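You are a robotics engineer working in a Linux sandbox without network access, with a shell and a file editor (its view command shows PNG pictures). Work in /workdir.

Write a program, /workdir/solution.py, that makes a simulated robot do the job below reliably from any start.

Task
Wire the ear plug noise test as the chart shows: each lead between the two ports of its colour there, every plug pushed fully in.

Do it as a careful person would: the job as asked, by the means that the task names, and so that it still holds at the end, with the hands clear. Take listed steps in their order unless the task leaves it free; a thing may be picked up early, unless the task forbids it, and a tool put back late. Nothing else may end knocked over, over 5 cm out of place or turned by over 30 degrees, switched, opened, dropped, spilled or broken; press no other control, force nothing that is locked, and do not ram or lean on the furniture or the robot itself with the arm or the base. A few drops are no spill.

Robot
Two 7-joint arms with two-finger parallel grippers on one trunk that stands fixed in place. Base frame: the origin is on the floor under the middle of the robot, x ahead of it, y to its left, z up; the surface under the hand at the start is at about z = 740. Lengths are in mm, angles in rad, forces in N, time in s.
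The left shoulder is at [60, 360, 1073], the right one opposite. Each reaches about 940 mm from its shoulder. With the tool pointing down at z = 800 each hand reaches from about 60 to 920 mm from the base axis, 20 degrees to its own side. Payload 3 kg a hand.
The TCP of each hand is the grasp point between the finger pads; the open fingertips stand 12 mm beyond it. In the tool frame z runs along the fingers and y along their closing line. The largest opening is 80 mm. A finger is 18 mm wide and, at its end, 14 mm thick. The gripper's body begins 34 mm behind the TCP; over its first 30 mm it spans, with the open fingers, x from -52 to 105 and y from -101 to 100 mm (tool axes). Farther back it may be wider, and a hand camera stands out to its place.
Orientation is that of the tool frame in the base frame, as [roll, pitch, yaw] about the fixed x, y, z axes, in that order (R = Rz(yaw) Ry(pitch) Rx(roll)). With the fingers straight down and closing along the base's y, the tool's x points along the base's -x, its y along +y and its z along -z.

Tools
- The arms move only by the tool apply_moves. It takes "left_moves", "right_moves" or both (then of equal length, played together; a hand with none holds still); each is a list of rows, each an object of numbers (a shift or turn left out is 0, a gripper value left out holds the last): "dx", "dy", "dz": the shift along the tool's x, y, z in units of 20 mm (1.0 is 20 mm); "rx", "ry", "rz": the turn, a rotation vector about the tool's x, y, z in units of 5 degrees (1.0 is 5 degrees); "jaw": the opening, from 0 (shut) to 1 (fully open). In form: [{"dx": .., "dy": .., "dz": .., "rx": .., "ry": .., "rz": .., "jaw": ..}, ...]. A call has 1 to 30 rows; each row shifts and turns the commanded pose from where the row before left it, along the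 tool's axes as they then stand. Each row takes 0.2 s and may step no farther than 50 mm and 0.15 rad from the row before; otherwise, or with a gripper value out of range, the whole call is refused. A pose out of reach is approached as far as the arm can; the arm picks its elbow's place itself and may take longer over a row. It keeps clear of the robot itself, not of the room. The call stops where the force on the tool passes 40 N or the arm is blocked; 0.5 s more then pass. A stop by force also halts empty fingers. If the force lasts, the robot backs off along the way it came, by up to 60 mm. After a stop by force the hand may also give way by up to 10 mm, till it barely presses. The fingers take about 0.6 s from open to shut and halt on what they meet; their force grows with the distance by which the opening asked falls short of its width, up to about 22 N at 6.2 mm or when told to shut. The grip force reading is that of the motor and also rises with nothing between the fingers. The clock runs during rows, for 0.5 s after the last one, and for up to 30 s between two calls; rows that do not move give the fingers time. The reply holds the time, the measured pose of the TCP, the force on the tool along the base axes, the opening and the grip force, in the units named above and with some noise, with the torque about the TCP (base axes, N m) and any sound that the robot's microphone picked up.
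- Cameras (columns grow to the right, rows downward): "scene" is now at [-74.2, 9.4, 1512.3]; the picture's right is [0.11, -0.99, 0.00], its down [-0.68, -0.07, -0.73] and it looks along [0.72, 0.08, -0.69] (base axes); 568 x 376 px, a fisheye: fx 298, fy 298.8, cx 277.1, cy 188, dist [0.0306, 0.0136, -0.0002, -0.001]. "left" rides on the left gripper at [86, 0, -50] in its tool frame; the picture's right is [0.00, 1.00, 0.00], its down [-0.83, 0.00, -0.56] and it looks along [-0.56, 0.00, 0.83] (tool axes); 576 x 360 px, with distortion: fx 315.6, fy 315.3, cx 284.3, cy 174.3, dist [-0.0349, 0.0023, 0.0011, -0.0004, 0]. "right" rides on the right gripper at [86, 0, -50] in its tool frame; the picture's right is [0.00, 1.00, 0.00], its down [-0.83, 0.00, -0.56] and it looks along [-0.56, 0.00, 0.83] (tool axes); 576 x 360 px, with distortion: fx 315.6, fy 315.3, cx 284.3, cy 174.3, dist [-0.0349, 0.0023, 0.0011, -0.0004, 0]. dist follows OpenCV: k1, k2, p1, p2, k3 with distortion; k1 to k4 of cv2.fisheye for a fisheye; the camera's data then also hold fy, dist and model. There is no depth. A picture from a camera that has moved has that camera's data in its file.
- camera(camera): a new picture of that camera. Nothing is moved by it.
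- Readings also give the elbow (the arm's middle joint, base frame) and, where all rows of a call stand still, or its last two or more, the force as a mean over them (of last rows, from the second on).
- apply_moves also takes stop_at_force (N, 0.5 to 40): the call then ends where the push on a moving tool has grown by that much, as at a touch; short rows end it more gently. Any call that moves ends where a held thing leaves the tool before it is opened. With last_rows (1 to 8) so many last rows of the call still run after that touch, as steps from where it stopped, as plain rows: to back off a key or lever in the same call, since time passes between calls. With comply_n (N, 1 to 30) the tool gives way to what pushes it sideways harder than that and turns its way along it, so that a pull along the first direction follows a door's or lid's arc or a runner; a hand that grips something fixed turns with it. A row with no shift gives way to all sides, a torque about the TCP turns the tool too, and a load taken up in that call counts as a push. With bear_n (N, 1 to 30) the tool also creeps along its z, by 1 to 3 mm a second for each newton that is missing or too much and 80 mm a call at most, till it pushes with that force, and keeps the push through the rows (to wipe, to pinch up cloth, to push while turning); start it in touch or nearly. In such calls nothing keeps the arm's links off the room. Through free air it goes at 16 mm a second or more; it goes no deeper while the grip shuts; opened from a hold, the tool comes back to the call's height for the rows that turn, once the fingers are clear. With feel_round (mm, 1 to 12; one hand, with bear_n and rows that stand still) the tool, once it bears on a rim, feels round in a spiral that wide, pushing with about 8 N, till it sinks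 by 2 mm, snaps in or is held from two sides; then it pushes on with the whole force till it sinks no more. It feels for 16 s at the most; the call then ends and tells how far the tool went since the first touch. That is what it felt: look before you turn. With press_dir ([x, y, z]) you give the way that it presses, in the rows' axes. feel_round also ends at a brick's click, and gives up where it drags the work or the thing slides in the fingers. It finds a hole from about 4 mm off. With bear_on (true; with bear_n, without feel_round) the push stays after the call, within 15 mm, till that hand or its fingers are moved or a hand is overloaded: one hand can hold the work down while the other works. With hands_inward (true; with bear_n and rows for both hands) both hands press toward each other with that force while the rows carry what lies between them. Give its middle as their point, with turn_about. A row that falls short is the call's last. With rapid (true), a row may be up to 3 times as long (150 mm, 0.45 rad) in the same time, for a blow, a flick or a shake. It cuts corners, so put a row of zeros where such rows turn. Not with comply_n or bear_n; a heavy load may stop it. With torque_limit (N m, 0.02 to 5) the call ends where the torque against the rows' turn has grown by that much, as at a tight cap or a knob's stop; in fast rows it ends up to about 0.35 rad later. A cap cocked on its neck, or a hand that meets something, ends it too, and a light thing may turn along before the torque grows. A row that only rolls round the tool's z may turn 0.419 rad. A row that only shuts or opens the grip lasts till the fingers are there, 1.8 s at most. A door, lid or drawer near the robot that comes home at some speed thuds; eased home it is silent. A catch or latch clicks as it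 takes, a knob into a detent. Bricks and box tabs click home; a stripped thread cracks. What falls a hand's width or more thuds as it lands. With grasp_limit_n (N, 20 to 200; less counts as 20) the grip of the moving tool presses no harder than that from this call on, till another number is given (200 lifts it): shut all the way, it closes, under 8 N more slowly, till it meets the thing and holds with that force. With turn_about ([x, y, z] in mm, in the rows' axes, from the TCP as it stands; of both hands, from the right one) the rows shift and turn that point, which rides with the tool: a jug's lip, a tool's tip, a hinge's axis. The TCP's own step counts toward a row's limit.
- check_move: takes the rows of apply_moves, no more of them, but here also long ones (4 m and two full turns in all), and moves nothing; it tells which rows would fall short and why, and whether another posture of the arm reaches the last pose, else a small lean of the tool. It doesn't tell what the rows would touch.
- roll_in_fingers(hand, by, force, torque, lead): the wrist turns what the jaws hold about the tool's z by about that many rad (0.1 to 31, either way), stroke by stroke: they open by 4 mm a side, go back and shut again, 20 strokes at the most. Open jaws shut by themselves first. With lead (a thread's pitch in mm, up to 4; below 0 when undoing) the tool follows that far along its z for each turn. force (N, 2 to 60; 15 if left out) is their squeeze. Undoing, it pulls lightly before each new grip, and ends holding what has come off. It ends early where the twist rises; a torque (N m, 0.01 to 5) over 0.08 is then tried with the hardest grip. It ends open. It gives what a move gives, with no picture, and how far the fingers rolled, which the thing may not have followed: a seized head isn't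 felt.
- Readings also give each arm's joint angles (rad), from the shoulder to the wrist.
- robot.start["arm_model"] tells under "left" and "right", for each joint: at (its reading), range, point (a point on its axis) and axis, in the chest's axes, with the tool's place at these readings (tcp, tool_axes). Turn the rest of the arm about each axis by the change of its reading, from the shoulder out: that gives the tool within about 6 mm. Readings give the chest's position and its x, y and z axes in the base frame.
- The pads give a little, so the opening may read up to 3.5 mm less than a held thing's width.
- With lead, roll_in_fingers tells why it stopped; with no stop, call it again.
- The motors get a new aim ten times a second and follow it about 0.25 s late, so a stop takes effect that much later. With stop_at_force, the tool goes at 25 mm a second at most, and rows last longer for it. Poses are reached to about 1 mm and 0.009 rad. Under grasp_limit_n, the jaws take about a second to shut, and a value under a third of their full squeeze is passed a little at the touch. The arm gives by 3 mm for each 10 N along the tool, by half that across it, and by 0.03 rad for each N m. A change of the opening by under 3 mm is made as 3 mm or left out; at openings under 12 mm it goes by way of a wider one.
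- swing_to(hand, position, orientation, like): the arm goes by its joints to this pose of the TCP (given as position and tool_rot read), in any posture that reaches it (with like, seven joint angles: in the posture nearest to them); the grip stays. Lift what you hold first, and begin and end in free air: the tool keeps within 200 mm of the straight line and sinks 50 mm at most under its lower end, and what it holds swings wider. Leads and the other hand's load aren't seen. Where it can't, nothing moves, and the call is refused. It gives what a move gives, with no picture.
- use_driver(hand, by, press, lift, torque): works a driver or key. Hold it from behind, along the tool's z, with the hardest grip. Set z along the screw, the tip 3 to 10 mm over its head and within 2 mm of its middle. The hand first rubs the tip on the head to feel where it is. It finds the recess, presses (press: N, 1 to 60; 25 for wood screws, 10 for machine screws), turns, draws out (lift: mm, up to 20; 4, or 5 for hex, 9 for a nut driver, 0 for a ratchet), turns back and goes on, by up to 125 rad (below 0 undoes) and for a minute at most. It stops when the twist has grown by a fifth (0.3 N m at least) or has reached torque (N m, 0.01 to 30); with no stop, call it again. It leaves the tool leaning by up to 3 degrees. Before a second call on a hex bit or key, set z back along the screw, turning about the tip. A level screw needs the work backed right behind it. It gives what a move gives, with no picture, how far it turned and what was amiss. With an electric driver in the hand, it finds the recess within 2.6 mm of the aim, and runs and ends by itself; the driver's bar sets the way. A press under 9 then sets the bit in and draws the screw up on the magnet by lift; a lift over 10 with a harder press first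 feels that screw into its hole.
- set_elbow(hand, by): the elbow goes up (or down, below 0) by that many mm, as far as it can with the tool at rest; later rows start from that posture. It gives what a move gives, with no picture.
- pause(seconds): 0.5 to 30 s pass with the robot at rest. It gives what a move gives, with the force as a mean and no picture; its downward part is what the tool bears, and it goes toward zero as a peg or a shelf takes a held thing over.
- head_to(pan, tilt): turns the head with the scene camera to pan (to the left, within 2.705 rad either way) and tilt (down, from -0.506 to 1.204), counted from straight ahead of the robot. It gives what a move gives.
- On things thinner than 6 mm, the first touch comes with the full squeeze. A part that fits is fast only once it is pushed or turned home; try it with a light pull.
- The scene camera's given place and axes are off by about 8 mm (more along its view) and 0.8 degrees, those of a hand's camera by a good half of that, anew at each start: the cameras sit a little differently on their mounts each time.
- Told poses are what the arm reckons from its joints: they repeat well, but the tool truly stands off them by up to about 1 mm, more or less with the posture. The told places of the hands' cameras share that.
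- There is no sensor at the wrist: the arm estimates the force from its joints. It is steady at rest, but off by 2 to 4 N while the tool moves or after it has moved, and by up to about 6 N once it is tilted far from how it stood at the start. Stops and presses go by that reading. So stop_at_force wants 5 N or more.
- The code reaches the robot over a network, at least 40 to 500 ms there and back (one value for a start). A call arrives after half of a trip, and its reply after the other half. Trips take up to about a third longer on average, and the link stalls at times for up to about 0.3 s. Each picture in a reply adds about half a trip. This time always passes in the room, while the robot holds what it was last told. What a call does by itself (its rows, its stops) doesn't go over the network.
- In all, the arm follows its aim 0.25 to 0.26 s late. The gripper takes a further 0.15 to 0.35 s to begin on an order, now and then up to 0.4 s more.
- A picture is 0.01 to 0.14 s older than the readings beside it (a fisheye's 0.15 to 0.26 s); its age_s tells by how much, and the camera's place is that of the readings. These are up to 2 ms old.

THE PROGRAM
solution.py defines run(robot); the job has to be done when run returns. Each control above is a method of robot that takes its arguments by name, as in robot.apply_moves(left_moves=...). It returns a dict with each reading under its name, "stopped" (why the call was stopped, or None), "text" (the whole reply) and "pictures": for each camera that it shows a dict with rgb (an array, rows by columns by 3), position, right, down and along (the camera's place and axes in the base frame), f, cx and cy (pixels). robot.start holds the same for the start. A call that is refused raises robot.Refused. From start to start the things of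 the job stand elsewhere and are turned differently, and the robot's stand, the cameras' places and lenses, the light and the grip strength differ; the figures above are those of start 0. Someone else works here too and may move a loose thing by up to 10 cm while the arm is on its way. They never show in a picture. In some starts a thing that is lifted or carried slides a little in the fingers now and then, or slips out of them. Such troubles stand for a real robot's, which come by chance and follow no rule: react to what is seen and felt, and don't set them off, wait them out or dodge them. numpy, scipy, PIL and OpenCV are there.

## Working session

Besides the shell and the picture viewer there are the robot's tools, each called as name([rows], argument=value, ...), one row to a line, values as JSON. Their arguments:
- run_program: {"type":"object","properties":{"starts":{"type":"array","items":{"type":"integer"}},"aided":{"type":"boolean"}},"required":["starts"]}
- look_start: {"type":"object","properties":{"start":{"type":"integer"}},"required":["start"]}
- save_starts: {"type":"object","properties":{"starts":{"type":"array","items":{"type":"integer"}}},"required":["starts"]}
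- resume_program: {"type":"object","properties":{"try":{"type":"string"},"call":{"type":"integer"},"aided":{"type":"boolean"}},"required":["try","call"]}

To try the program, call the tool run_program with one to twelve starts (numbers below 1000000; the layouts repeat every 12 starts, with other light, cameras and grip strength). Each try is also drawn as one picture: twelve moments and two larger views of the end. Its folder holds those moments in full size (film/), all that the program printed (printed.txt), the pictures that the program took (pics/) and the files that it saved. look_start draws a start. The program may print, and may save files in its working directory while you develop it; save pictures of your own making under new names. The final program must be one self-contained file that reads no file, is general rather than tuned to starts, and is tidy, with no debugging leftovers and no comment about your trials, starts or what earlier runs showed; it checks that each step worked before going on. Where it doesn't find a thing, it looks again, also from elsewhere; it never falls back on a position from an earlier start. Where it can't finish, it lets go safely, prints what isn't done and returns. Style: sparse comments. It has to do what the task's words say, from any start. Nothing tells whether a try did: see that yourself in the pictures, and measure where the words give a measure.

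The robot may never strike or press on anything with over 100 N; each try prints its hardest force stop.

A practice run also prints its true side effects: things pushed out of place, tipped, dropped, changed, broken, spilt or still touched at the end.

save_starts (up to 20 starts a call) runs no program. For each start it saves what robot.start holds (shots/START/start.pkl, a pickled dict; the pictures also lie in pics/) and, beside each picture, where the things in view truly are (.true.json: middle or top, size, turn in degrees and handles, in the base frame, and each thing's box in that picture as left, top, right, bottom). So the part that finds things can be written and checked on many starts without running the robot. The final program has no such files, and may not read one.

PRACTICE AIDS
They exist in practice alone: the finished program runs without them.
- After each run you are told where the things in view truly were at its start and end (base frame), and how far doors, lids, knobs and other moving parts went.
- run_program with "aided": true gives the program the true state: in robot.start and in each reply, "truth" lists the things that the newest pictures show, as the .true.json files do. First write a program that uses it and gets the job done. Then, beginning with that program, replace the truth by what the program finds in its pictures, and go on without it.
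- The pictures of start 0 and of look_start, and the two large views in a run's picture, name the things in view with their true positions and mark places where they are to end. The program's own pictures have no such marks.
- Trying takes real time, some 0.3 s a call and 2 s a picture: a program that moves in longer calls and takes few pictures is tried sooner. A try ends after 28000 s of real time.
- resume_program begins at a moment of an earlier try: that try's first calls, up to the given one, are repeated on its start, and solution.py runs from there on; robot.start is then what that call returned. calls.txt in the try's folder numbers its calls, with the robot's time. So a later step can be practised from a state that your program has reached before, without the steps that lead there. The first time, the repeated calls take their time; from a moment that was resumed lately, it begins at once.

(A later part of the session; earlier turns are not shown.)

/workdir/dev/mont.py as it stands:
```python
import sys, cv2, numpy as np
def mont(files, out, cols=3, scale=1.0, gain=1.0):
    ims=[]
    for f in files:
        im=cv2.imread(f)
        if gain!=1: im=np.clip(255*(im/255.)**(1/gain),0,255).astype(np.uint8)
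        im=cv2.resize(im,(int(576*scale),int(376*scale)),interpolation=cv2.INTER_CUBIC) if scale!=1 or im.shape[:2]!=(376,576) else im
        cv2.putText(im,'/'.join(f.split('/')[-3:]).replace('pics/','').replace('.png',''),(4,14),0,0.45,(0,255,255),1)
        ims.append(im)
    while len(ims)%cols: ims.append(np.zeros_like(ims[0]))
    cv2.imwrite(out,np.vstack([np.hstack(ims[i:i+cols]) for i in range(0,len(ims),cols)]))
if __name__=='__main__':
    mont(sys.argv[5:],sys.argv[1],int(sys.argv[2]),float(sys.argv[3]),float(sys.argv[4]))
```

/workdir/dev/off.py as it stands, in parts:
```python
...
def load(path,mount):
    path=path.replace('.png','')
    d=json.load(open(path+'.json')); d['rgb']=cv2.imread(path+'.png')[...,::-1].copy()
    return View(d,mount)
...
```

```bash
cd /workdir && cat src/i_job.py; cat dev/off.py dev/build.py
```

```text
class Job:
    def __init__(self, robot):
        self.robot, self.hand = robot, Hand(robot, "left")
        self.mount = np.zeros(6)
        self.bench = self.table = self.limits = None
        self.failures, self.pinched = Counter(), []

    def picture(self, camera="left"):
        pic = self.robot.camera(camera=camera)["pictures"][camera]
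        self.shots = getattr(self, 'shots', 0) + 1; log('  picture', self.shots, camera, 'mount', self.mount.tolist(), quiet=True)  #DBG
        return View(pic, self.mount if camera == "left" else np.zeros(6))

    def clear_way(self, *poses):
        shares = np.linspace(0, 1, 12)
        for a, b in zip(poses, poses[1:]):
            degs = wrist_turn(a.deg) + shares * (wrist_turn(b.deg) - wrist_turn(a.deg))
            places = a.place + np.outer(shares, b.place - a.place)
            if clearance(self.bench, places, degs, a.tilt + shares * (b.tilt - a.tilt), 80).min() < 25:
                return False
        return True

    def travel(self, goal, opening=None):
        """Takes the empty hand to a pose, over the devices if the straight way isn't clear."""
        here, way = self.hand.pose, []
        if here.place[2] < TABLE + 100:
            here = shifted(here, UP * (TABLE + 100 - here.place[2]))
            self.hand.go(here)
        if not self.clear_way(here, goal):
            way = [p._replace(place=at_height(p.place, max(p.place[2], TABLE + 200))) for p in (here, goal)]
        self.hand.go(*way, goal, opening=opening)

    def look(self, pose, opening=None):
        self.travel(pose, opening)
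        return self.picture()

    def find_leads(self):
        Hand(self.robot, "right").go(Pose(np.array([220.0, -380.0, TABLE + 440]), 0.0, 0.0))
        self.hand.go(Pose(np.array([400.0, 380.0, TABLE + 410]), 0.0, 0.0))
        for pan, tilt in ((0.2, 0.8), (0.0, 0.9), (0.5, 0.8), (-0.4, 0.8)):
            self.robot.head_to(pan=pan, tilt=tilt)
            self.robot.pause(seconds=0.5)
            layout = rough_layout(self.picture("scene"))
            if layout:
                self.bench = Bench(layout[0] + 100 * heading(layout[1]), layout[1])
                return
        raise Setback("the leads were not found")

    def overview(self, out=165, shift=0):
        lefts = np.array([-220, 0, 220]) + shift
        lefts = lefts[::-1] if self.bench.left(self.hand.place) > 0 else lefts
        return [self.look(Pose(self.bench.point(left, out, TABLE + 280), self.bench.deg, -12.0)) for left in lefts]

    def rings(self, view, least):
        found = find_rings(view, self.bench.middle, self.bench.deg, 440, 130, TABLE + SOCKET_HEIGHT)
        return [(view, pixel) for pixel, likeness, score in found if likeness > 0.85 and score > least]

    def find_row(self):
        """Lays the row's line through the sockets seen from above; gives the pictures."""
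        for out in (165, 215, 115):
            views = self.overview(out)
            places = [v.on_plane(pixel, UP * (TABLE + SOCKET_HEIGHT), UP)[0] for view in views for v, pixel in self.rings(view, 0.5)]
            if len(places) >= 4:
                self.bench.middle = self.bench.point(0, np.median(self.bench.out(np.array(places))), TABLE)
                return views
        raise Setback("the devices were not found")

    def find_sockets(self, views=(), calibrate=False):
        """Places each device that has a free socket; the same sightings tell how the camera sits."""
        bench, free = self.bench, [s for s in self.bench.sockets if not s.filled]
        close, sightings = [], []
        for swing, back, z in ((20, 125, 125), (-12, 150, 150), (5, 110, 110)):
            for i, left in enumerate(np.linspace(285, -285, 6) * np.sign(bench.left(self.hand.place))):
                deg = bench.deg + swing * (-1) ** i
                close.append(self.look(Pose(bench.point(left, 0, TABLE + z) - back * heading(deg), deg, 25.0), 80))
                sightings += self.rings(close[-1], 0.72)
            extra = [s for view in views for s in self.rings(view, 0.72)]
            for _ in range(2):
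                groups = sorted(gather(sightings + extra), key=lambda g: -len(g[0]))[:len(free)]
                groups.sort(key=lambda g: -bench.left(g[1]))
                places = adjust(groups, self.mount if calibrate and len(groups) > 5 else None) if groups else []
            log('sockets', [len(g[0]) for g in groups], 'mount', self.mount[:3], np.degrees(self.mount[3:]) * 10)  #DBG
            if len(places) == len(free) and self.place_devices(dict(zip(free, places)), close):
                return
        raise Setback("not all sockets were found")

    def place_devices(self, places, views):
        poses = {}
        for device in {s.device for s in places}:
            sockets = [s for s in device.sockets if s in places]
            found, offsets = np.array([places[s] for s in sockets]), np.array([s.offset for s in sockets], float)
            if len(sockets) > 1:
                deg = bearing(found[0] - found[-1]) - 90
            else:
                deg = face_bearing(views, found[0], 90, self.bench.deg)
            faces = found - np.outer(offsets, heading(deg + 90))
            if np.abs(faces - faces.mean(0)).max() > 2.5 or abs(faces[0, 2] - TABLE - SOCKET_HEIGHT) > 3:
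                return False
            poses[device] = faces.mean(0), deg
        for device, pose in poses.items():
            device.face, device.deg = pose
            log(' ', device.name, device.face, '%.1f' % device.deg)  #DBG
        return True

    def find_colours(self):
        for left, z, tilt in ((-20, 270, 52.0), (60, 290, 48.0), (-90, 290, 48.0), (0, 330, 42.0)):
            colours = read_chart(self.look(Pose(self.bench.point(left, 130, TABLE + z), self.bench.deg, tilt), 80), self.bench)
            if colours:
                for socket, colour in zip(self.bench.sockets, colours):
                    socket.colour = colour
                return
        raise Setback("the chart could not be read")

    def prepare(self):
        self.find_leads()
        self.find_sockets(self.find_row(), calibrate=True)
        self.bench.align(np.array([s.place for s in self.bench.sockets]))
        self.find_colours()

    def survey(self, **where):
        bench = self.bench
        self.table = TableMap(self.overview(**where), bench)
        if self.limits is None:
            known = np.vstack([p.cable for p in self.table.plugs] + [p.middle for p in self.table.plugs] + [s.place for s in bench.sockets])
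            spots = np.column_stack([bench.left(known), bench.out(known)])
            self.limits = spots.min(0) - 15, spots.max(0) + 10

    def socket_for(self, plug):
        free = [s for s in self.bench.pair(plug.colour) if not s.filled]
        mates = [p for p in self.table.plugs if p.colour == plug.colour and p is not plug]
        if len(free) == 2 and mates:
            return free[int(self.bench.left(plug.middle) < self.bench.left(mates[0].middle))]
        return min(free, key=lambda s: np.linalg.norm(s.place - plug.middle))

    def choose(self):
        """The plug to go on with: inner leads first, since finished leads arch over the rest."""
        bench, options = self.bench, []
        for plug in self.table.plugs:
            lead = np.vstack([p.cable for p in self.table.plugs if p.colour == plug.colour])
            cost = bench.out(lead).mean() / 30 if anchor(bench, plug.colour) is None else -5
            cost += self.failures[self.socket_for(plug)]
            step = plan_grip(self.table, plug)
            if step is None or not self.hand.can_reach(step):
                step = plan_pinch(self.table, plug, self.pinched)
                if step is None:
                    continue
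                cost += 0.5 + step.cost / 2
            options.append((cost, plug, step))
        log('options', [(p.colour, round(float(bench.left(p.middle))), round(float(bench.out(p.middle))), round(p.deg), round(float(p.score), 2)) for p in self.table.plugs], [(p.colour, round(float(c), 1), type(s).__name__) for c, p, s in options])  #DBG
        return min(options, key=lambda o: o[0])[1:] if options else None

    def look_closer(self, plug, step):
        """Looks down on the plug and on where the fingers are to go; gives the plug as it lies now."""
        pose = step if isinstance(step, Pose) else step.pose
        spot = (plug.middle + 2 * pose.place) / 3
        for height in range(110, 260, 15):
            above = Pose(at_height(spot + (105 - 0.55 * (height + 25)) * heading(pose.deg) - 12 * heading(pose.deg), TABLE + height), pose.deg, 10.0)
            if clearance(self.bench, *above, 80) > 25:
                break
        self.table = TableMap(self.table.views + [self.look(above, 80)], self.bench)
        near = [p for p in self.table.plugs if p.colour == plug.colour and np.linalg.norm(p.middle - plug.middle) < 12]
        dump(self, 'close')  #DBG
        if not near:
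            raise Setback(f"the {plug.colour} plug is not where it was")
        return near[0]

    def reach_down(self, pose, opening):
        """Sets the open fingertips on the table."""
        hand = self.hand
        height = next((h for h in range(45, 200, 15) if clearance(self.bench, pose.place + h * UP, *pose[1:], 80) > 25), 200)
        self.travel(shifted(pose, max(height, 90) * UP), opening)
        hand.go(shifted(pose, height * UP))
        blocked = hand.feel((22 - height) * UP, 9, step=10)
        if not blocked:
            hand.settle(shifted(pose, 20 * UP))
            hand.feel(-23 * UP, 6)
        log('  down: off', hand.place - pose.place)  #DBG
        if hand.place[2] > pose.place[2] + 2.6:
            raise Setback("the fingers met something above the table")

    def carry(self, way, colour, slack=CABLE_LENGTH - 65):
        """Follows poses with a lead in hand, cutting corners that its plugged end would not allow."""
        fixed, last, poses = anchor(self.bench, colour), self.hand.pose, []
        for pose in way:
            parts = int(np.linalg.norm(pose.place - last.place) / 25) + 1
            for f in np.arange(1, parts + 1) / parts:
                place = last.place + f * (pose.place - last.place)
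                if fixed is not None:
                    tether = max(slack, np.linalg.norm(self.hand.place - fixed))
                    flat = at_height(place - fixed, 0)
                    allowed = np.sqrt(max(tether**2 - (place[2] - fixed[2]) ** 2, 1))
                    place = place - flat * max(0, 1 - allowed / (np.linalg.norm(flat) + 1e-6))
                poses.append(Pose(place, wrist_turn(last.deg) + f * (wrist_turn(pose.deg) - wrist_turn(last.deg)),
                                  last.tilt + f * (pose.tilt - last.tilt)))
            last = pose
        self.hand.go(*poses, way[-1], step=26)

    def lane(self, start, goal, colour, least):
        """Poses from `start` to `goal` that keep off the faces and go round the leads already in place."""
        bench = self.bench
        ends = bench.left(start.place), bench.left(goal.place)
        if any(s.filled and s.colour != colour and min(ends) < bench.left(s.place) < max(ends) for s in bench.sockets):
            least = max(least, 190)
        least += max(bench.out(d.face) for d in bench.devices)
        return [start] + [p._replace(place=bench.point(bench.left(p.place), max(least, bench.out(p.place)), p.place[2]))
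                          for p in (start, goal)] + [goal]

    def fetch(self, plug, pinch):
        """Lifts a plug by its cable and lays it where it can be gripped."""
        hand, bench, kind = self.hand, self.bench, self.socket_for(plug).kind
        self.pinched.append(pinch.pose.place)
        lay = plan_lay(self.table, plug, pinch, self.socket_for(plug), self.limits)
        if lay is None:
            raise Setback(f"there is no room to lay the {plug.colour} plug")
        log('  pinch', bench.left(pinch.pose.place).round(), bench.out(pinch.pose.place).round(), pinch)  #DBG
        self.reach_down(pinch.pose, pinch.opening)
        if not 0.8 < hand.grip(0) < 5:
            raise Setback(f"the {plug.colour} cable was not caught")
        hanging = pinch.overhang + RELIEF + BODY + kind.pin
        height = 35 + hanging * min(0.45 + pinch.overhang / 250, 0.95)
        if anchor(bench, plug.colour) is not None:
            height = min(height, 0.6 * (CABLE_LENGTH - pinch.overhang - 65))
        outward = -heading(bench.deg) * np.clip(110 - bench.out(hand.place), 0, 60)
        ahead = heading(lay.deg + 180 * (not pinch.forward)) * (0.45 * pinch.overhang + 10)
        way = self.lane(shifted(hand.pose, outward + height * UP), shifted(lay, ahead + height * UP), plug.colour, 125)
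        self.carry([shifted(hand.pose, 0.6 * outward + 25 * UP)] + way, plug.colour, CABLE_LENGTH - pinch.overhang - 55)
        self.picture()  #DBG
        hand.go(shifted(lay, 0.25 * ahead + 22 * UP), step=12)
        hand.feel(lay.place - hand.pose.place, 8, step=5)
        hand.grip(16)

    def aim_at(self, socket, view):
        """Corrects the socket's place from a picture; tells whether the socket was seen."""
        deg = socket.device.deg
        for pixel, likeness, score in find_rings(view, socket.place, deg, 14, 22, socket.place[2]):
            off = view.on_plane(pixel, socket.place, heading(deg))[0] - socket.place
            log('  ring off left %.2f up %.2f like %.2f score %.2f' % (off @ heading(deg + 90), off[2], likeness, score))  #DBG
            if likeness > 0.75 and np.linalg.norm(off) < 4:
                socket.device.face = socket.device.face + off
                return True
        return False

    def plug_in(self, plug, pose):
        hand, socket = self.hand, self.socket_for(plug)
        kind, device = socket.kind, socket.device
        log('  grip', plug.colour, pose, '->', socket.name)  #DBG
        self.reach_down(pose, grip_opening(kind))
        if not -3.6 < hand.grip(0) - 2 * kind.radius < 0.8:
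            raise Setback(f"the {plug.colour} plug was not caught")
        self.picture()  #DBG
        drop, inward = fingertip_drop(GRIP_TILT) - kind.radius, heading(device.deg)

        def at(depth, lift=0.0):
            return Pose(socket.out(GRIP_BACK + kind.pin - depth) + (drop + lift) * UP, device.deg, GRIP_TILT)

        lifted = shifted(hand.pose, 80 * UP - 10 * heading(plug.deg))
        self.carry(self.lane(lifted, at(kind.pin - 80, 45), plug.colour, 125) + [at(kind.pin - 80, 30)], plug.colour)
        self.aim_at(socket, self.picture())
        hand.go(at(-14), step=20)
        for lift in (0, 1.6, -1.6, 3.2, -3.2):
            hand.settle(at(-4, lift))
            hand.feel(11 * inward, 6, step=1)
            depth = (hand.place - at(0).place) @ inward
            log('  poke', lift, 'depth %.1f side %.1f up %.1f' % (depth, (hand.place - at(0).place) @ heading(device.deg + 90), (hand.place - at(0).place)[2]))  #DBG
            if depth > 3:
                break
        else:
            self.picture()  #DBG
            hand.go(at(-40))
            hand.go(at(-40, -25))
            raise Setback(f"the {plug.colour} plug missed the {socket.name}")
        for extra in (4, 7, 10):
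            hand.feel(((at(kind.pin + extra).place - hand.pose.place) @ inward) * inward, 22, step=2)
            log('  push depth %.1f' % ((hand.place - at(kind.pin).place) @ inward), hand.reply.get('heard'), 'F %.1f' % (hand.read('contact_force') @ inward))  #DBG
            if "snap" in str(hand.reply.get("heard")):
                socket.filled = True
                break
        hand.grip(grip_opening(kind) + 4)
        hand.aim = hand.place, hand.aim[1]
        hand.go(at(kind.pin - 18, 28), at(kind.pin - 45, 70), step=15)
        self.picture()  #DBG
        if not socket.filled:
            raise Setback(f"the {plug.colour} plug did not seat in the {socket.name}")

    def work(self):
        self.prepare()
        for _ in range(26):
            if all(s.filled for s in self.bench.sockets):
                return
            self.survey()
            dump(self, 'survey')  #DBG
            choice = self.choose()
            if choice is None:
                return
            socket = self.socket_for(choice[0])
            try:
                plug = self.look_closer(*choice)
                pose = plan_grip(self.table, plug)
                pinch = plan_pinch(self.table, plug, self.pinched)
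                if pose is not None and self.hand.can_reach(pose):
                    self.plug_in(plug, pose)
                elif pinch is not None:
                    self.fetch(plug, pinch)
                else:
                    raise Setback(f"the {plug.colour} lead is out of the fingers' reach")
            except Setback as trouble:
                print("Setback:", trouble)
                log('SETBACK', trouble)  #DBG
                self.picture()  #DBG
                self.failures[socket] += 1
                self.hand.grip(max(self.hand.opening, 8) + 8)


def run(robot):
    job = Job(robot)
    job.work()
    job.survey(); dump(job, 'end')  #DBG
    print("filled", [s.filled for s in job.bench.sockets])
def dump(job, tag):  #DBG
    M = job.table; im = np.zeros(M.points.shape, np.float32)  #DBG
    for i, v in enumerate(M.views): im[M.source == i] = v.sample(v.rgb, M.points[M.source == i])  #DBG
    im = np.ascontiguousarray(np.clip(im, 0, 255).astype(np.uint8)); I = lambda p: tuple(int(round(x)) for x in M.cell(p))  #DBG
    for p in M.plugs:  #DBG
        cv2.arrowedLine(im, I(p.middle), I(p.middle + 50 * heading(p.deg)), (255, 255, 255), 1)  #DBG
        for q in p.cable[::3]: cv2.circle(im, I(q), 1, (255, 255, 255), -1)  #DBG
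    job.dumps = getattr(job, 'dumps', 0) + 1; name = 'map%02d_%s' % (job.dumps, tag); cv2.putText(im, name, (90, 30), 0, 0.7, (255, 0, 255), 2)  #DBG
    cv2.imwrite(name + '.jpg', im[:340, 80:1000, ::-1]); log('MAP', name, 'clock', job.hand.reply['clock'])  #DBG
import sys,glob,json,re,importlib.util,pickle
import numpy as np, cv2
np.set_printoptions(precision=2,suppress=True,linewidth=200)
src=''.join(open(f).read() for f in sorted(glob.glob('/workdir/src/*.py')))
open('/tmp/all.py','w').write(src)
exec(compile(src,'/tmp/all.py','exec'))
def load(path,mount):
    path=path.replace('.png','')
    d=json.load(open(path+'.json')); d['rgb']=cv2.imread(path+'.png')[...,::-1].copy()
    return View(d,mount)
def save(f,im): cv2.imwrite(f,np.ascontiguousarray(np.clip(im,0,255).astype(np.uint8)[...,::-1]) if im.ndim==3 else im)
def truth(s):
    T={}
    for c in ['scene','left','right']:
        for t in json.load(open('/workdir/shots/%d/pics/000_%s.true.json'%(s%12,c)))['things']:
            if 'size' in t: T[(t['name'],tuple(t['centre']))]=t
    return list(T.values())
def tile(ims,cols):
    h=max(i.shape[0] for i in ims); w=max(i.shape[1] for i in ims)
    ims=[np.pad(i,((0,h-i.shape[0]),(0,w-i.shape[1]),(0,0))) for i in ims]
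    while len(ims)%cols: ims.append(np.zeros_like(ims[0]))
    return np.vstack([np.hstack(ims[i:i+cols]) for i in range(0,len(ims),cols)])
COL=dict(red=(255,0,0),yellow=(255,255,0),green=(0,255,0),blue=(0,120,255))
def drawmap(M):
    im=np.zeros(M.points.shape,np.float32)
    for i,v in enumerate(M.views): im[M.source==i]=v.sample(v.rgb,M.points[M.source==i])*.7
    for k in PIGMENTS: im[M.gaps[k]==0]=np.array(COL[k])*.75
    im=np.ascontiguousarray(im.astype(np.uint8))
    I=lambda p: tuple(int(round(x)) for x in M.cell(p))
    for p in M.plugs:
        cv2.arrowedLine(im,I(p.middle),I(p.middle+50*heading(p.deg)),(255,255,255),1)
        for q in p.cable[::2]: cv2.circle(im,I(q),1,(255,255,255),-1)
    return im
def bench008(s):
    P=np.load('dev/ports%d.npy'%s); m=np.array([t for t in truth(s) if t['name']=='level meter'][0]['centre'])
    if len(P)==7: P=np.vstack([at_height(m+340*heading(45)+52*heading(135),780.5),P])
    b=Bench(at_height(P.mean(0),740),-45.); b.align(P); i=0
    for d in b.devices:
        p=P[i:i+len(d.sockets)]; i+=len(p); d.face=p.mean(0); d.deg=bearing(p[0]-p[-1])-90 if len(p)>1 else -45
    for so,c in zip(b.sockets,'yellow blue red yellow blue red green green'.split()): so.colour=c
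    return b
import glob,sys
src=''.join(open(f).read() for f in sorted(glob.glob('/workdir/src/*.py')))
if 'final' in sys.argv: src=''.join(l for l in src.splitlines(True) if '#DBG' not in l)
compile(src,'solution.py','exec')
open('/workdir/solution.py','w').write(src); print(len(src.splitlines()),'lines')
```

```bash
cd /workdir && tail -n +150 runs/013_start5/log.txt | grep -v "picture" | cut -c1-330 | awk '!/^   play/ || /stopped|snap/' | cut -c1-420; python3 dev/mont.py /tmp/m.png 2 0.9 1 runs/013_start5/map0[13579]_survey.jpg runs/013_start5/map1[13579]_survey.jpg
```

```text
MAP map08_close clock 186.4
  lay at left -50 out 147 deg -136 cost 0.5 room 35
  pinch -77.0 167.0 Pinch(pose=Pose(place=array([481.6, 165.8, 753.1]), deg=np.float64(-139.29999999999998), tilt=8), opening=np.float64(15.0), overhang=np.float64(16.0), forward=True, cost=np.float64(0.7314258649614122))
   play 12 {'stop_at_force': 6} [482.  166.9 755.4] F [-0.4  0.2  3. ] op 15.3  stopped in row 12 (left hand): the force on the tool changed by as much as was asked; the 
  down: off [0.4 1.1 2.3]
MAP map09_survey clock 216.5
options [('red', -151, 65, -68, 0.66), ('red', 184, 84, 3, 0.65), ('yellow', -59, 147, -136, 0.67), ('green', 157, 214, 49, 0.75), ('green', -301, 170, -129, 0.73), ('blue', -213, 238, -149, 0.73), ('blue', 183, 54, -13, 0.65)] [('red', 5.6, 'Pose'), ('yellow', -5.0, 'Pose'), ('green', 6.5, 'Pose'), ('green', 6.5, 'Pose'), ('blu
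MAP map10_close clock 221.4
  grip yellow Pose(place=array([515.6, 170.4, 754.9]), deg=np.float64(-135.7), tilt=31.0) -> level meter TONE
   play 12 {'stop_at_force': 6} [516.4 171.  755.4] F [ 0.7 -1.2  0.3] op 19.2  stopped in row 12 (left hand): the force on the tool changed by as much as was asked; the 
  down: off [0.8 0.6 0.5]
  ring off left 0.20 up 0.49 like 0.97 score 0.66
  poke 0 depth 5.6 side 0.3 up 0.3
   play 6 {'stop_at_force': 22} [636.9 117.6 790.5] F [-7.1  6.4 -0.4] op 10.5 snap 
  push depth 1.2 snap F -9.5
MAP map11_survey clock 258.1
options [('red', 182, 93, -4, 0.69), ('red', -152, 66, -68, 0.66), ('green', 157, 214, 49, 0.74), ('green', -300, 170, -130, 0.74), ('blue', -213, 239, -149, 0.73), ('blue', 181, 65, -9, 0.63)] [('red', 5.7, 'Pose'), ('green', 6.6, 'Pose'), ('green', 6.6, 'Pose'), ('blue', 6.6, 'Pose')]
MAP map12_close clock 261.4
  grip red Pose(place=array([493.5,  51.7, 754.9]), deg=np.float64(-68.0), tilt=31.0) -> level meter RIGHT
   play 12 {'stop_at_force': 6} [493.6  51.5 755.3] F [-1.1  1.3  0.9] op 22.2  stopped in row 12 (left hand): the force on the tool changed by as much as was asked; the 
  down: off [ 0.1 -0.2  0.4]
  ring off left 0.17 up -0.10 like 0.68 score 0.50
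  poke 0 depth 7.3 side 0.6 up 0.2
   play 14 {'stop_at_force': 22} [563.9  43.8 788.4] F [-8.   5.7 -2.1] op 13.8 snap 
  push depth 1.8 snap F -9.7
MAP map13_survey clock 297.8
options [('red', 183, 94, -3, 0.68), ('green', 157, 214, 49, 0.74), ('green', -301, 170, -129, 0.74), ('blue', -213, 240, -148, 0.74), ('blue', 182, 65, -11, 0.66)] [('green', 6.6, 'Pose'), ('green', 6.6, 'Pose'), ('blue', 6.6, 'Pose'), ('blue', 10.4, 'Pinch')]
MAP map14_close clock 302.6
  grip green Pose(place=array([609.6, 354.5, 754.9]), deg=np.float64(48.69999999999999), tilt=31.0) -> level meter POWER
   play 12 {'stop_at_force': 6} [608.9 353.7 755.7] F [ 0.8 -0.6  1.1] op 19.2  stopped in row 12 (left hand): the force on the tool changed by as much as was asked; the 
  down: off [-0.7 -0.8  0.8]
  ring off left -0.32 up 0.29 like 0.98 score 0.99
   play 11 {'stop_at_force': 6} [521.3  12.3 789.5] F [-1.9  1.7 -0.3] op 10.4  stopped in row 11 (left hand): the force on the tool changed by as much as was asked; the 
  poke 0 depth 4.0 side 0.6 up -0.5
   play 6 {'stop_at_force': 22} [526.5   7.1 789.6] F [-8.8  7.2  0. ] op 10.4 snap 
  push depth 1.3 snap F -11.3
MAP map15_survey clock 343.4
options [('red', 184, 96, 9, 0.66), ('green', -287, 169, -95, 0.74), ('blue', 24, 151, 34, 0.71)] [('red', -1.8, 'Pinch'), ('green', -5.0, 'Pose'), ('blue', 7.6, 'Pinch')]
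MAP map16_close clock 347.7
  grip green Pose(place=array([330.6,  33.2, 754.9]), deg=np.float64(-95.69999999999999), tilt=31.0) -> battery pack POWER
   play 12 {'stop_at_force': 6} [331.2  33.2 755.3] F [-0.2  0.5  1.8] op 18.5  stopped in row 12 (left hand): the force on the tool changed by as much as was asked; the 
  down: off [0.6 0.  0.4]
  ring off left -0.02 up 0.18 like 0.98 score 1.00
   play 12 {'stop_at_force': 6} [430.5 -63.2 789.2] F [-2.8  1.8  0.3] op 10.8  stopped in row 12 (left hand): the force on the tool changed by as much as was asked; the 
  poke 0 depth 5.0 side 0.6 up -0.3
  push depth -0.1 None F -14.3
   play 2 {'stop_at_force': 22} [437.1 -69.4 789.2] F [-9.2  6.5  0.7] op 10.8 snap 
  push depth 4.0 snap F -11.2
MAP map17_survey clock 387.5
options [('red', 183, 96, 8, 0.67), ('blue', -27, 134, 26, 0.67)] [('red', -2.5, 'Pinch'), ('blue', 6.7, 'Pose')]
MAP map18_close clock 390.7
  lay at left 174 out 175 deg 44 cost 0.6 room 58
  pinch 48.0 168.0 Pinch(pose=Pose(place=array([570.3, 253.7, 753.1]), deg=np.float64(8.800038080077691), tilt=8), opening=np.float64(24.94420663122735), overhang=np.float64(132.0), forward=True, cost=np.float64(3.9532782369146005))
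   play 12 {'stop_at_force': 6} [569.8 253.1 753.3] F [0.3 0.1 0.6] op 25.2  stopped in row 12 (left hand): the force on the tool passed its limit at 40 N (the reading
  down: off [-0.5 -0.6  0.2]
MAP map19_survey clock 420.8
options [('red', 169, 112, 11, 0.65), ('blue', -95, 102, -27, 0.68)] [('red', -3.0, 'Pinch'), ('blue', 8.6, 'Pinch')]
MAP map20_close clock 424.1
  lay at left 188 out 175 deg 44 cost 0.6 room 47
  pinch 68.0 174.0 Pinch(pose=Pose(place=array([580.9, 272. , 753.1]), deg=np.float64(3.099428334474876), tilt=8), opening=np.float64(24.94420663122735), overhang=np.float64(96.0), forward=True, cost=np.float64(2.9532782369146005))
   play 12 {'stop_at_force': 6} [580.8 271.8 754.4] F [ 0.  -0.6  1.9] op 25.4  stopped in row 12 (left hand): the force on the tool passed its limit at 40 N (the reading
  down: off [-0.1 -0.2  1.3]
MAP map21_survey clock 457.3
options [('red', 193, 166, 24, 0.69), ('blue', -86, 104, -22, 0.68)] [('red', -5.0, 'Pose'), ('blue', 8.7, 'Pinch')]
MAP map22_close clock 461.2
  grip red Pose(place=array([664.8, 349. , 754.9]), deg=np.float64(24.30000000000001), tilt=31.0) -> test ears RIGHT
   play 12 {'stop_at_force': 6} [664.8 348.8 755.2] F [-0.3 -0.2  0.6] op 22.2  stopped in row 12 (left hand): the force on the tool changed by as much as was asked; the 
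  down: off [ 0.  -0.2  0.3]
SETBACK the hand did not get to where it was sent
```

View /tmp/m.png

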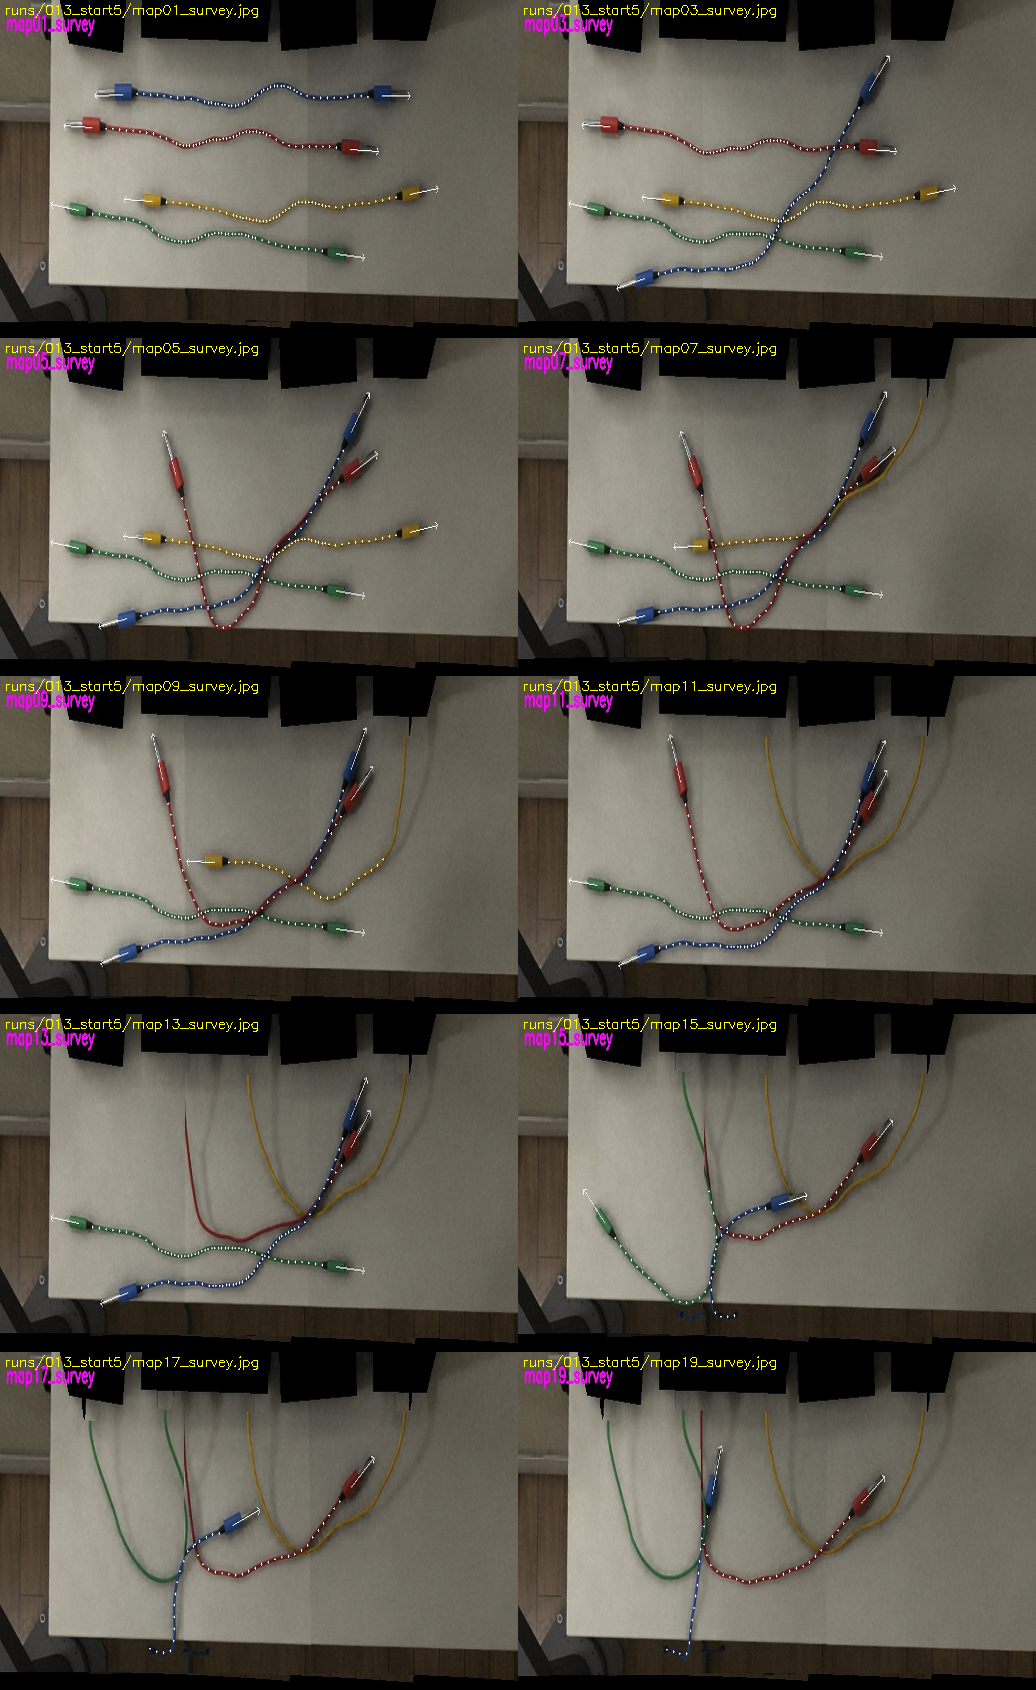

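View /workdir/runs/013_start5/film.png

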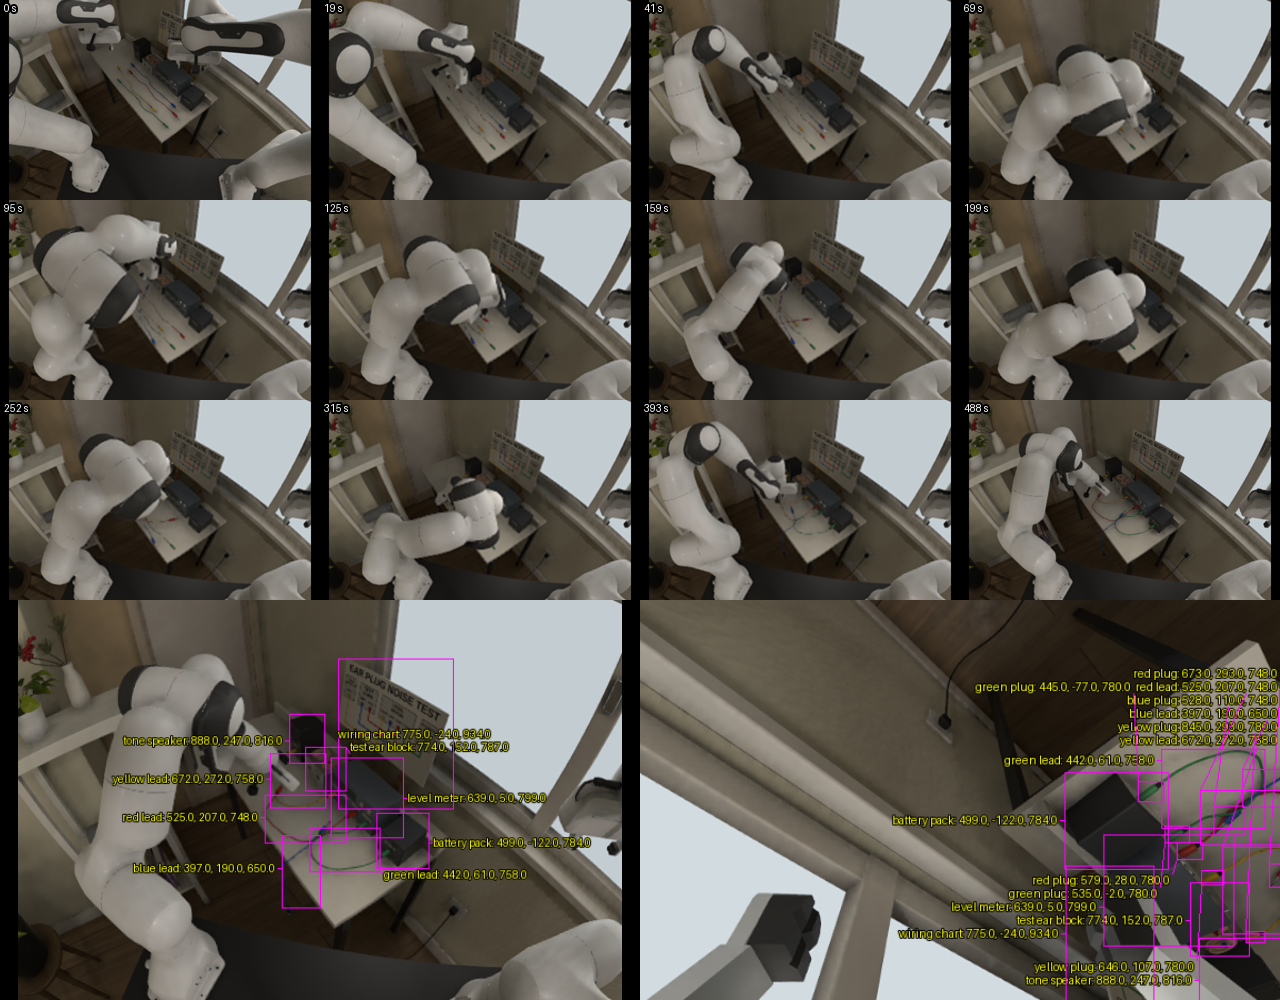

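```bash
cd /workdir && tail -n 22 runs/013_start5/log.txt | cut -c1-220; grep -n "40 N" runs/013_start5/log.txt | cut -c1-60; tail -n 16 runs/013_start5/calls.txt | cut -c1-400; cat dev/kin.py | head -60
```

```text
  grip red Pose(place=array([664.8, 349. , 754.9]), deg=np.float64(24.30000000000001), tilt=31.0) -> test ears RIGHT
   play 3 {} [665.9 348.2 844.6] F [ 0.2 -0.6  1.3] op 22.2  
   play 1 {} [666.6 346.8 801.3] F [-0.4 -0.7  0.3] op 22.2  
   play 1 {} [664.3 349.5 798. ] F [ 0.3 -1.3  0.1] op 22.2  
   play 3 {'stop_at_force': 9} [664.6 349.5 775.3] F [-1.1 -0.3  0.9] op 22.2  
   play 1 {} [664.3 349.5 773. ] F [-0.6 -0.8  0.9] op 22.2  
   play 1 {} [664.6 349.5 775.3] F [-1.  -0.7  0.5] op 22.2  
   play 1 {} [664.8 348.5 774.3] F [-0.8 -0.6  0.5] op 22.2  
   play 1 {} [664.9 348.5 775.2] F [-1.  -0.6  0.9] op 22.2  
   play 12 {'stop_at_force': 6} [664.8 348.8 755.2] F [-0.3 -0.2  0.6] op 22.2  stopped in row 12 (left hand): the force on the tool changed by as much as was asked; the 
  down: off [ 0.  -0.2  0.3]
   play 1 {} [664.8 348.9 755.2] F [-0.4 -0.1  0.5] op 13.8  
  picture 82 left mount [-2.0756000259334892, 0.6628692673236218, -6.166647281158304, 0.004438798350077448, 0.011016690107386259, -0.005744071852385632]
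   play 20 {} [637.3 273.9 833.1] F [-0.1  0.3  0.9] op 13.8  
   play 3 {} [637.3 271.6 833.2] F [ 0.  -0.4  0.7] op 13.8  
   play 3 {} [637.1 269.5 831.7] F [ 0.3 -0.6  0.3] op 13.8  
SETBACK the hand did not get to where it was sent
  picture 83 left mount [-2.0756000259334892, 0.6628692673236218, -6.166647281158304, 0.004438798350077448, 0.011016690107386259, -0.005744071852385632]
   play 1 {} [636.9 269.4 832.1] F [ 0.4 -0.5  0.2] op 21.8  
   play 1 {} [635.5 266.9 840.2] F [ 0.2 -0.6 -0.8] op 21.8  
   play 1 {} [635.4 267.  840. ] F [ 0.2 -0.5 -0.7] op 21.8  
   play 1 {} [635.4 267.  840. ] F [ 0.1 -0.5 -0.8] op 21.8  
342:   play 12 {'stop_at_force': 6} [569.8 253.1 753.3] F [0
371:   play 12 {'stop_at_force': 6} [580.8 271.8 754.4] F [ 
356 467.1 s apply_moves
357 467.9 s apply_moves
358 468.8 s apply_moves
359 469.7 s apply_moves
360 470.6 s apply_moves
361 474.1 s apply_moves
362 475.2 s apply_moves
363 475.4 s camera
364 481.0 s apply_moves
365 481.9 s apply_moves
366 482.8 s apply_moves
367 482.9 s camera
368 484.8 s apply_moves
369 485.9 s apply_moves
370 486.8 s apply_moves
371 487.6 s apply_moves
import numpy as np, pickle
from scipy.spatial.transform import Rotation as Ro
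def skew(a): return np.array([[0,-a[2],a[1]],[a[2],0,-a[0]],[-a[1],a[0],0.]])
class Arm:
    def __init__(s,st,h):
        m=st['arm_model'][h]
        C=np.array(st['chest axes'],float).T; c=np.array(st['chest position'],float)
        s.at=np.array(m['at']); s.rng=np.array(m['range'])
        s.pt=np.array(m['point'])@C.T+c; ax=np.array(m['axis'])@C.T; s.ax=ax/np.linalg.norm(ax,axis=1)[:,None]
        s.tcp=C@np.array(m['tcp'])+c; s.R=Ro.from_matrix(C@np.array(m['tool_axes']).T).as_matrix()
        s.K=[skew(a) for a in s.ax]; s.K2=[k@k for k in s.K]
    def fk(s,q):
        R=np.eye(3); t=np.zeros(3); P=np.empty((7,3)); A=np.empty((7,3))
        for i in range(7):
            P[i]=R@s.pt[i]+t; A[i]=R@s.ax[i]
            d=q[i]-s.at[i]; R=R@(np.eye(3)+np.sin(d)*s.K[i]+(1-np.cos(d))*s.K2[i]); t=P[i]-R@s.pt[i]
        return R@s.tcp+t,R@s.R,P,A
    def ik(s,p,R,q,it=60,margin=0.03):
        q=np.array(q,float); lo,hi=s.rng[:,0]+margin,s.rng[:,1]-margin
        for _ in range(it):
            pp,RR,P,A=s.fk(q)
            e=np.r_[(p-pp)/300,Ro.from_matrix(R@RR.T).as_rotvec()]
            if np.abs(e).max()<1e-3: return q
            J=np.vstack([np.cross(A,pp-P).T/300,A.T])
            free=np.ones(7)
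            for _ in range(3):
                Jf=J*free; dq=Jf.T@np.linalg.solve(Jf@Jf.T+1e-3*np.eye(6),e)
                bad=((q<=lo)&(dq<0))|((q>=hi)&(dq>0))
                if not bad.any(): break
                free[bad]=0
            q=np.clip(q+dq*min(1,0.4/np.abs(dq).max()),lo,hi)
        return None
def toolB(head,th):
    a=np.radians(head); t=np.radians(th); h=np.array([np.cos(a),np.sin(a),0]); up=np.array([0,0,1.])
    x=np.cos(t)*h+np.sin(t)*up; z=np.sin(t)*h-np.cos(t)*up
    return np.column_stack([x,np.cross(z,x),z])
```

```bash
cd /workdir && cat src/b_sock.py src/c_row.py src/f_chart.py; cat dev/mont.py
```

```text
def ring_score(view, centres, deg):
    """How much each point looks like the middle of a socket on an upright face (about 1 at best)."""
    mid = view.project(centres)
    side, up = view.project(centres + heading(deg + 90)) - mid, view.project(centres + UP) - mid
    total = 0
    for t in np.arange(20) * np.pi / 10:
        spoke = side * np.cos(t) + up * np.sin(t)
        core, small, wide, gap, rim = (lookup(view.log, mid + r * spoke) for r in (0.5, 2.6, 3.9, 7.4, RING))
        total = total + 1.2 * np.tanh((rim - gap) / 0.1) + 0.8 * np.tanh((np.maximum(small, wide) - np.maximum(gap, core)) / 0.1)
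    return total / 40


def ring_centre(view, centre, deg):
    """The pixel about which the socket near `centre` is most nearly round, and how round that is."""
    t = np.arange(60) * np.pi / 30
    spokes = np.cos(t)[:, None] * heading(deg + 90) + np.sin(t)[:, None] * UP
    radii = np.arange(1.0, 12.6, 0.25)
    for _ in range(8):
        points = centre + spokes[:, None] * radii[:, None]
        polar = view.sample(view.log, points)
        polar = polar - ndimage.gaussian_filter1d(polar, 6, axis=1, mode="nearest")
        profile = np.median(polar, 0)
        slope = np.gradient(profile, radii)
        likeness = polar @ profile / (np.linalg.norm(polar, axis=1) * np.linalg.norm(profile) + 1e-9)
        shift = -(polar @ slope) / (np.maximum(polar @ profile / (profile @ profile + 1e-9), 0.5) * (slope @ slope) + 1e-9)
        weight = np.clip(likeness - 0.3, 0.01, 1) * view.shows(points[:, -1], 0)
        design = np.column_stack([np.cos(t), np.sin(t), np.ones(len(t))])
        fit = np.zeros(3)
        for _ in range(3):
            w = weight / np.sqrt(1 + ((shift - design @ fit) / 0.4) ** 2)
            fit = np.linalg.lstsq(design * w[:, None], shift * w, rcond=None)[0]
        centre = centre + np.clip(fit[0], -1, 1) * heading(deg + 90) + np.clip(fit[1], -1, 1) * UP
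    return view.project(centre), float(np.percentile(likeness, 45))


def find_rings(view, origin, deg, across, deep, z):
    """Pixels of the sockets in a picture, searched for at height z round `origin`."""
    points = lattice(at_height(origin, z), heading(deg + 90), np.arange(-across, across, 0.9),
                     heading(deg), np.arange(-deep, deep, 1.5))
    seen = view.shows(points, 14) & ((points - view.eye) @ heading(deg) > 60)
    if not seen.any():
        return []
    score = np.zeros(seen.shape)
    score[seen] = ring_score(view, points[seen], deg)
    peaks = (score == ndimage.maximum_filter(score, 25)) & (score > 0.4)
    return [ring_centre(view, p, deg) + (s,) for p, s in zip(points[peaks], score[peaks])]



def peaks(image, spacing, least):
    """Rows and columns of the local maxima, strongest first."""
    rows, cols = np.nonzero((image == ndimage.maximum_filter(image, spacing)) & (image > least))
    order = np.argsort(-image[rows, cols])
    return rows[order], cols[order]


def rough_layout(view):
    """Middle of the leads and the bearing across them, away from the robot, from a head picture."""
    points = lattice(UP * (TABLE + 6), heading(0), np.arange(150, 1100, 2.0), heading(90), np.arange(-900, 900, 2.0))
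    c = cv2.GaussianBlur(view.sample(view.chroma, points), (0, 0), 2.0)
    narrow, pairs = stand_out(c, 21), []
    for colour in PIGMENTS:
        strength = np.minimum(tint(narrow, colour), tint(c, colour)) * view.shows(points)
        rows, cols = peaks(strength, 15, 0.12)
        spots = list(zip(points[rows[:4], cols[:4]], strength[rows[:4], cols[:4]]))
        ends = [(min(sa, sb), a, b) for i, (a, sa) in enumerate(spots) for b, sb in spots[:i]
                if 250 < np.linalg.norm(a - b) < 520]
        if ends:
            pairs.append(max(ends, key=lambda e: e[0])[1:])
    if len(pairs) < 2:
        return None
    pairs = np.array(pairs)
    middles, spans = pairs.mean(1), pairs[:, 0] - pairs[:, 1]
    spans /= np.linalg.norm(spans, axis=1, keepdims=True)
    alike = (np.abs(spans @ spans.T) > 0.8) & (np.linalg.norm(middles[:, None] - middles, axis=2) < 230)
    group = alike[alike.sum(1).argmax()]
    if group.sum() < 2:
        return None
    middle, across = middles[group].mean(0), np.linalg.svd(spans[group, :2])[2][1]
    return at_height(middle, TABLE), bearing(across * np.sign(across @ middle[:2]))


def gather(sightings):
    """Groups (view, pixel) sightings by socket; gives each group with its place."""
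    groups = []
    for view, pixel in sightings:
        place = view.on_plane(pixel, UP * (TABLE + SOCKET_HEIGHT), UP)[0]
        gaps = [np.linalg.norm(np.mean(g[1], 0) - place) for g in groups]
        if not gaps or min(gaps) > 25:
            groups.append(([], []))
            gaps.append(0)
        seen, places = groups[int(np.argmin(gaps))]
        seen.append((view, pixel))
        places.append(place)
    return [(seen, np.mean(places, 0)) for seen, places in groups if len(seen) > 1]


def adjust(groups, mount=None):
    """Places of the sockets that best explain the sightings; refines the camera's `mount` too, if given."""
    free = 0 if mount is None else 6

    def errors(x):
        if free:
            mount[:] = x[:6]
        places = x[free:].reshape(-1, 3)
        pixels = [view.project(place) - pixel for (seen, _), place in zip(groups, places) for view, pixel in seen]
        priors = [(places[:, 2] - TABLE - SOCKET_HEIGHT) / 1.5, x[:free] / np.repeat([12, 0.02], 3)[:free]]
        return np.concatenate(pixels + priors)

    start = np.concatenate(([mount] if free else []) + [place for _, place in groups])
    best = least_squares(errors, start, loss="soft_l1", f_scale=0.6, x_scale="jac").x
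    errors(best)
    return best[free:].reshape(-1, 3)


def face_bearing(views, middle, width, guess):
    """The bearing into a device's face at which its print agrees best between the views."""
    views = [v for v in views if v.shows(middle, 20)]
    xs, zs = np.arange(4 - width / 2, width / 2 - 4, 0.6), np.arange(-35, 30, 0.6)

    def agreement(deg):
        points = lattice(middle, heading(deg + 90), xs, UP, zs)
        prints = []
        for view in views:
            patch = view.sample(view.log, points)
            patch = cv2.GaussianBlur(patch, (0, 0), 1.0) - cv2.GaussianBlur(patch, (0, 0), 3.5)
            patch = np.tanh(patch / 0.06) * view.shows(points)
            prints.append(patch.ravel() / (np.linalg.norm(patch) + 1e-9))
        return np.sum(np.sum(prints, 0) ** 2)

    for step in (3.0, 0.5):
        tries = guess + step * np.arange(-7, 8)
        guess = tries[np.argmax([agreement(deg) for deg in tries])]
    return guess


def read_chart(view, bench):
    """The colours of the chart's ports from left to right, or None if they aren't all seen."""
    points = lattice(bench.point(0, -130, TABLE), heading(bench.deg + 90), np.arange(400, -400, -1.0), UP, np.arange(170, 420.0))
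    c = view.sample(view.chroma, points)
    narrow, seen = stand_out(c, 41), view.shows(points)
    strength = {k: cv2.GaussianBlur(np.minimum(tint(narrow, k), tint(c, k)) * seen, (0, 0), 2.5) for k in PIGMENTS}
    dots = []
    for colour, image in strength.items():
        rows, cols = peaks(image, 21, 0.15)
        dots += [(k, r, colour) for r, k in zip(rows[:2], cols[:2])]
    if len(dots) < len(bench.sockets):
        return None
    cols, rows, colours = zip(*sorted(dots))
    in_line = np.abs(np.polyval(np.polyfit(cols, rows, 1), cols) - rows).max() < 6
    fitting = len({(colour, s.kind) for colour, s in zip(colours, bench.sockets)}) == len(PIGMENTS)
    return colours if in_line and fitting else None
import sys, cv2, numpy as np
def mont(files, out, cols=3, scale=1.0, gain=1.0):
    ims=[]
    for f in files:
        im=cv2.imread(f)
        if gain!=1: im=np.clip(255*(im/255.)**(1/gain),0,255).astype(np.uint8)
        im=cv2.resize(im,(int(576*scale),int(376*scale)),interpolation=cv2.INTER_CUBIC) if scale!=1 or im.shape[:2]!=(376,576) else im
        cv2.putText(im,'/'.join(f.split('/')[-3:]).replace('pics/','').replace('.png',''),(4,14),0,0.45,(0,255,255),1)
        ims.append(im)
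    while len(ims)%cols: ims.append(np.zeros_like(ims[0]))
    cv2.imwrite(out,np.vstack([np.hstack(ims[i:i+cols]) for i in range(0,len(ims),cols)]))
if __name__=='__main__':
    mont(sys.argv[5:],sys.argv[1],int(sys.argv[2]),float(sys.argv[3]),float(sys.argv[4]))
```

```bash
cd /workdir && cp solution.py /tmp/sol_013.py && cat > solution.py <<'EOF'
import numpy as np
def run(robot):
    s=robot.start
    print(s['text'][:1500])
    r=robot.check_move(left_moves=[dict(dx=-1.0)]); print(r['text'][:900])
    r=robot.check_move(left_moves=[dict(dz=-3.0)]); print(r['text'][:900])
    r=robot.check_move(left_moves=[dict(dy=-3.0)]); print(r['text'][:900])
    r=robot.check_move(left_moves=[dict(dy=3.0)]); print(r['text'][:900])
    r=robot.set_elbow(hand='left',by=200); print(r['text'][:1500])
    r=robot.check_move(left_moves=[dict(dx=-1.0)]); print(r['text'][:900])
EOF
python3 - <<'EOF'
import pickle,numpy as np
st=pickle.load(open('/workdir/shots/5/start.pkl','rb'))
m=st['arm_model']['left']
np.set_printoptions(precision=3,suppress=True)
for k in m: print(k,np.array(m[k]))
print(st['chest position'],st['chest axes'])
EOF
```

```text
at [ 0.019 -0.339  0.005  2.372  0.002  1.11   0.023]
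range [[-2.862  2.862]
 [-1.728  1.728]
 [-2.862  2.862]
 [ 0.105  3.037]
 [-2.862  2.862]
 [-0.576  3.124]
 [-3.648  2.077]]
point [[ 60.  360.    0. ]
 [ 60.  360.    0. ]
 [-45.2 362.  298. ]
 [ 32.6 360.1 325.4]
 [413.  351.6 228.2]
 [413.  351.6 228.2]
 [500.9 349.6 121.2]]
axis [[ 0.     0.    -1.   ]
 [ 0.019  1.     0.   ]
 [ 0.333 -0.006 -0.943]
 [ 0.023  1.     0.002]
 [-0.895  0.02   0.446]
 [ 0.022  1.    -0.   ]
 [ 0.001  0.     1.   ]]
slides [False False False False False False False]
tcp [500.9 349.6  21.2]
tool_axes [[-1.    -0.001  0.001]
 [-0.001  1.    -0.   ]
 [-0.001 -0.    -1.   ]]
[0.0, 0.1, 1073.0] [[1.0, 0.0, 0.0], [0.0, 1.0, 0.0], [0.0, 0.0, 1.0]]
```

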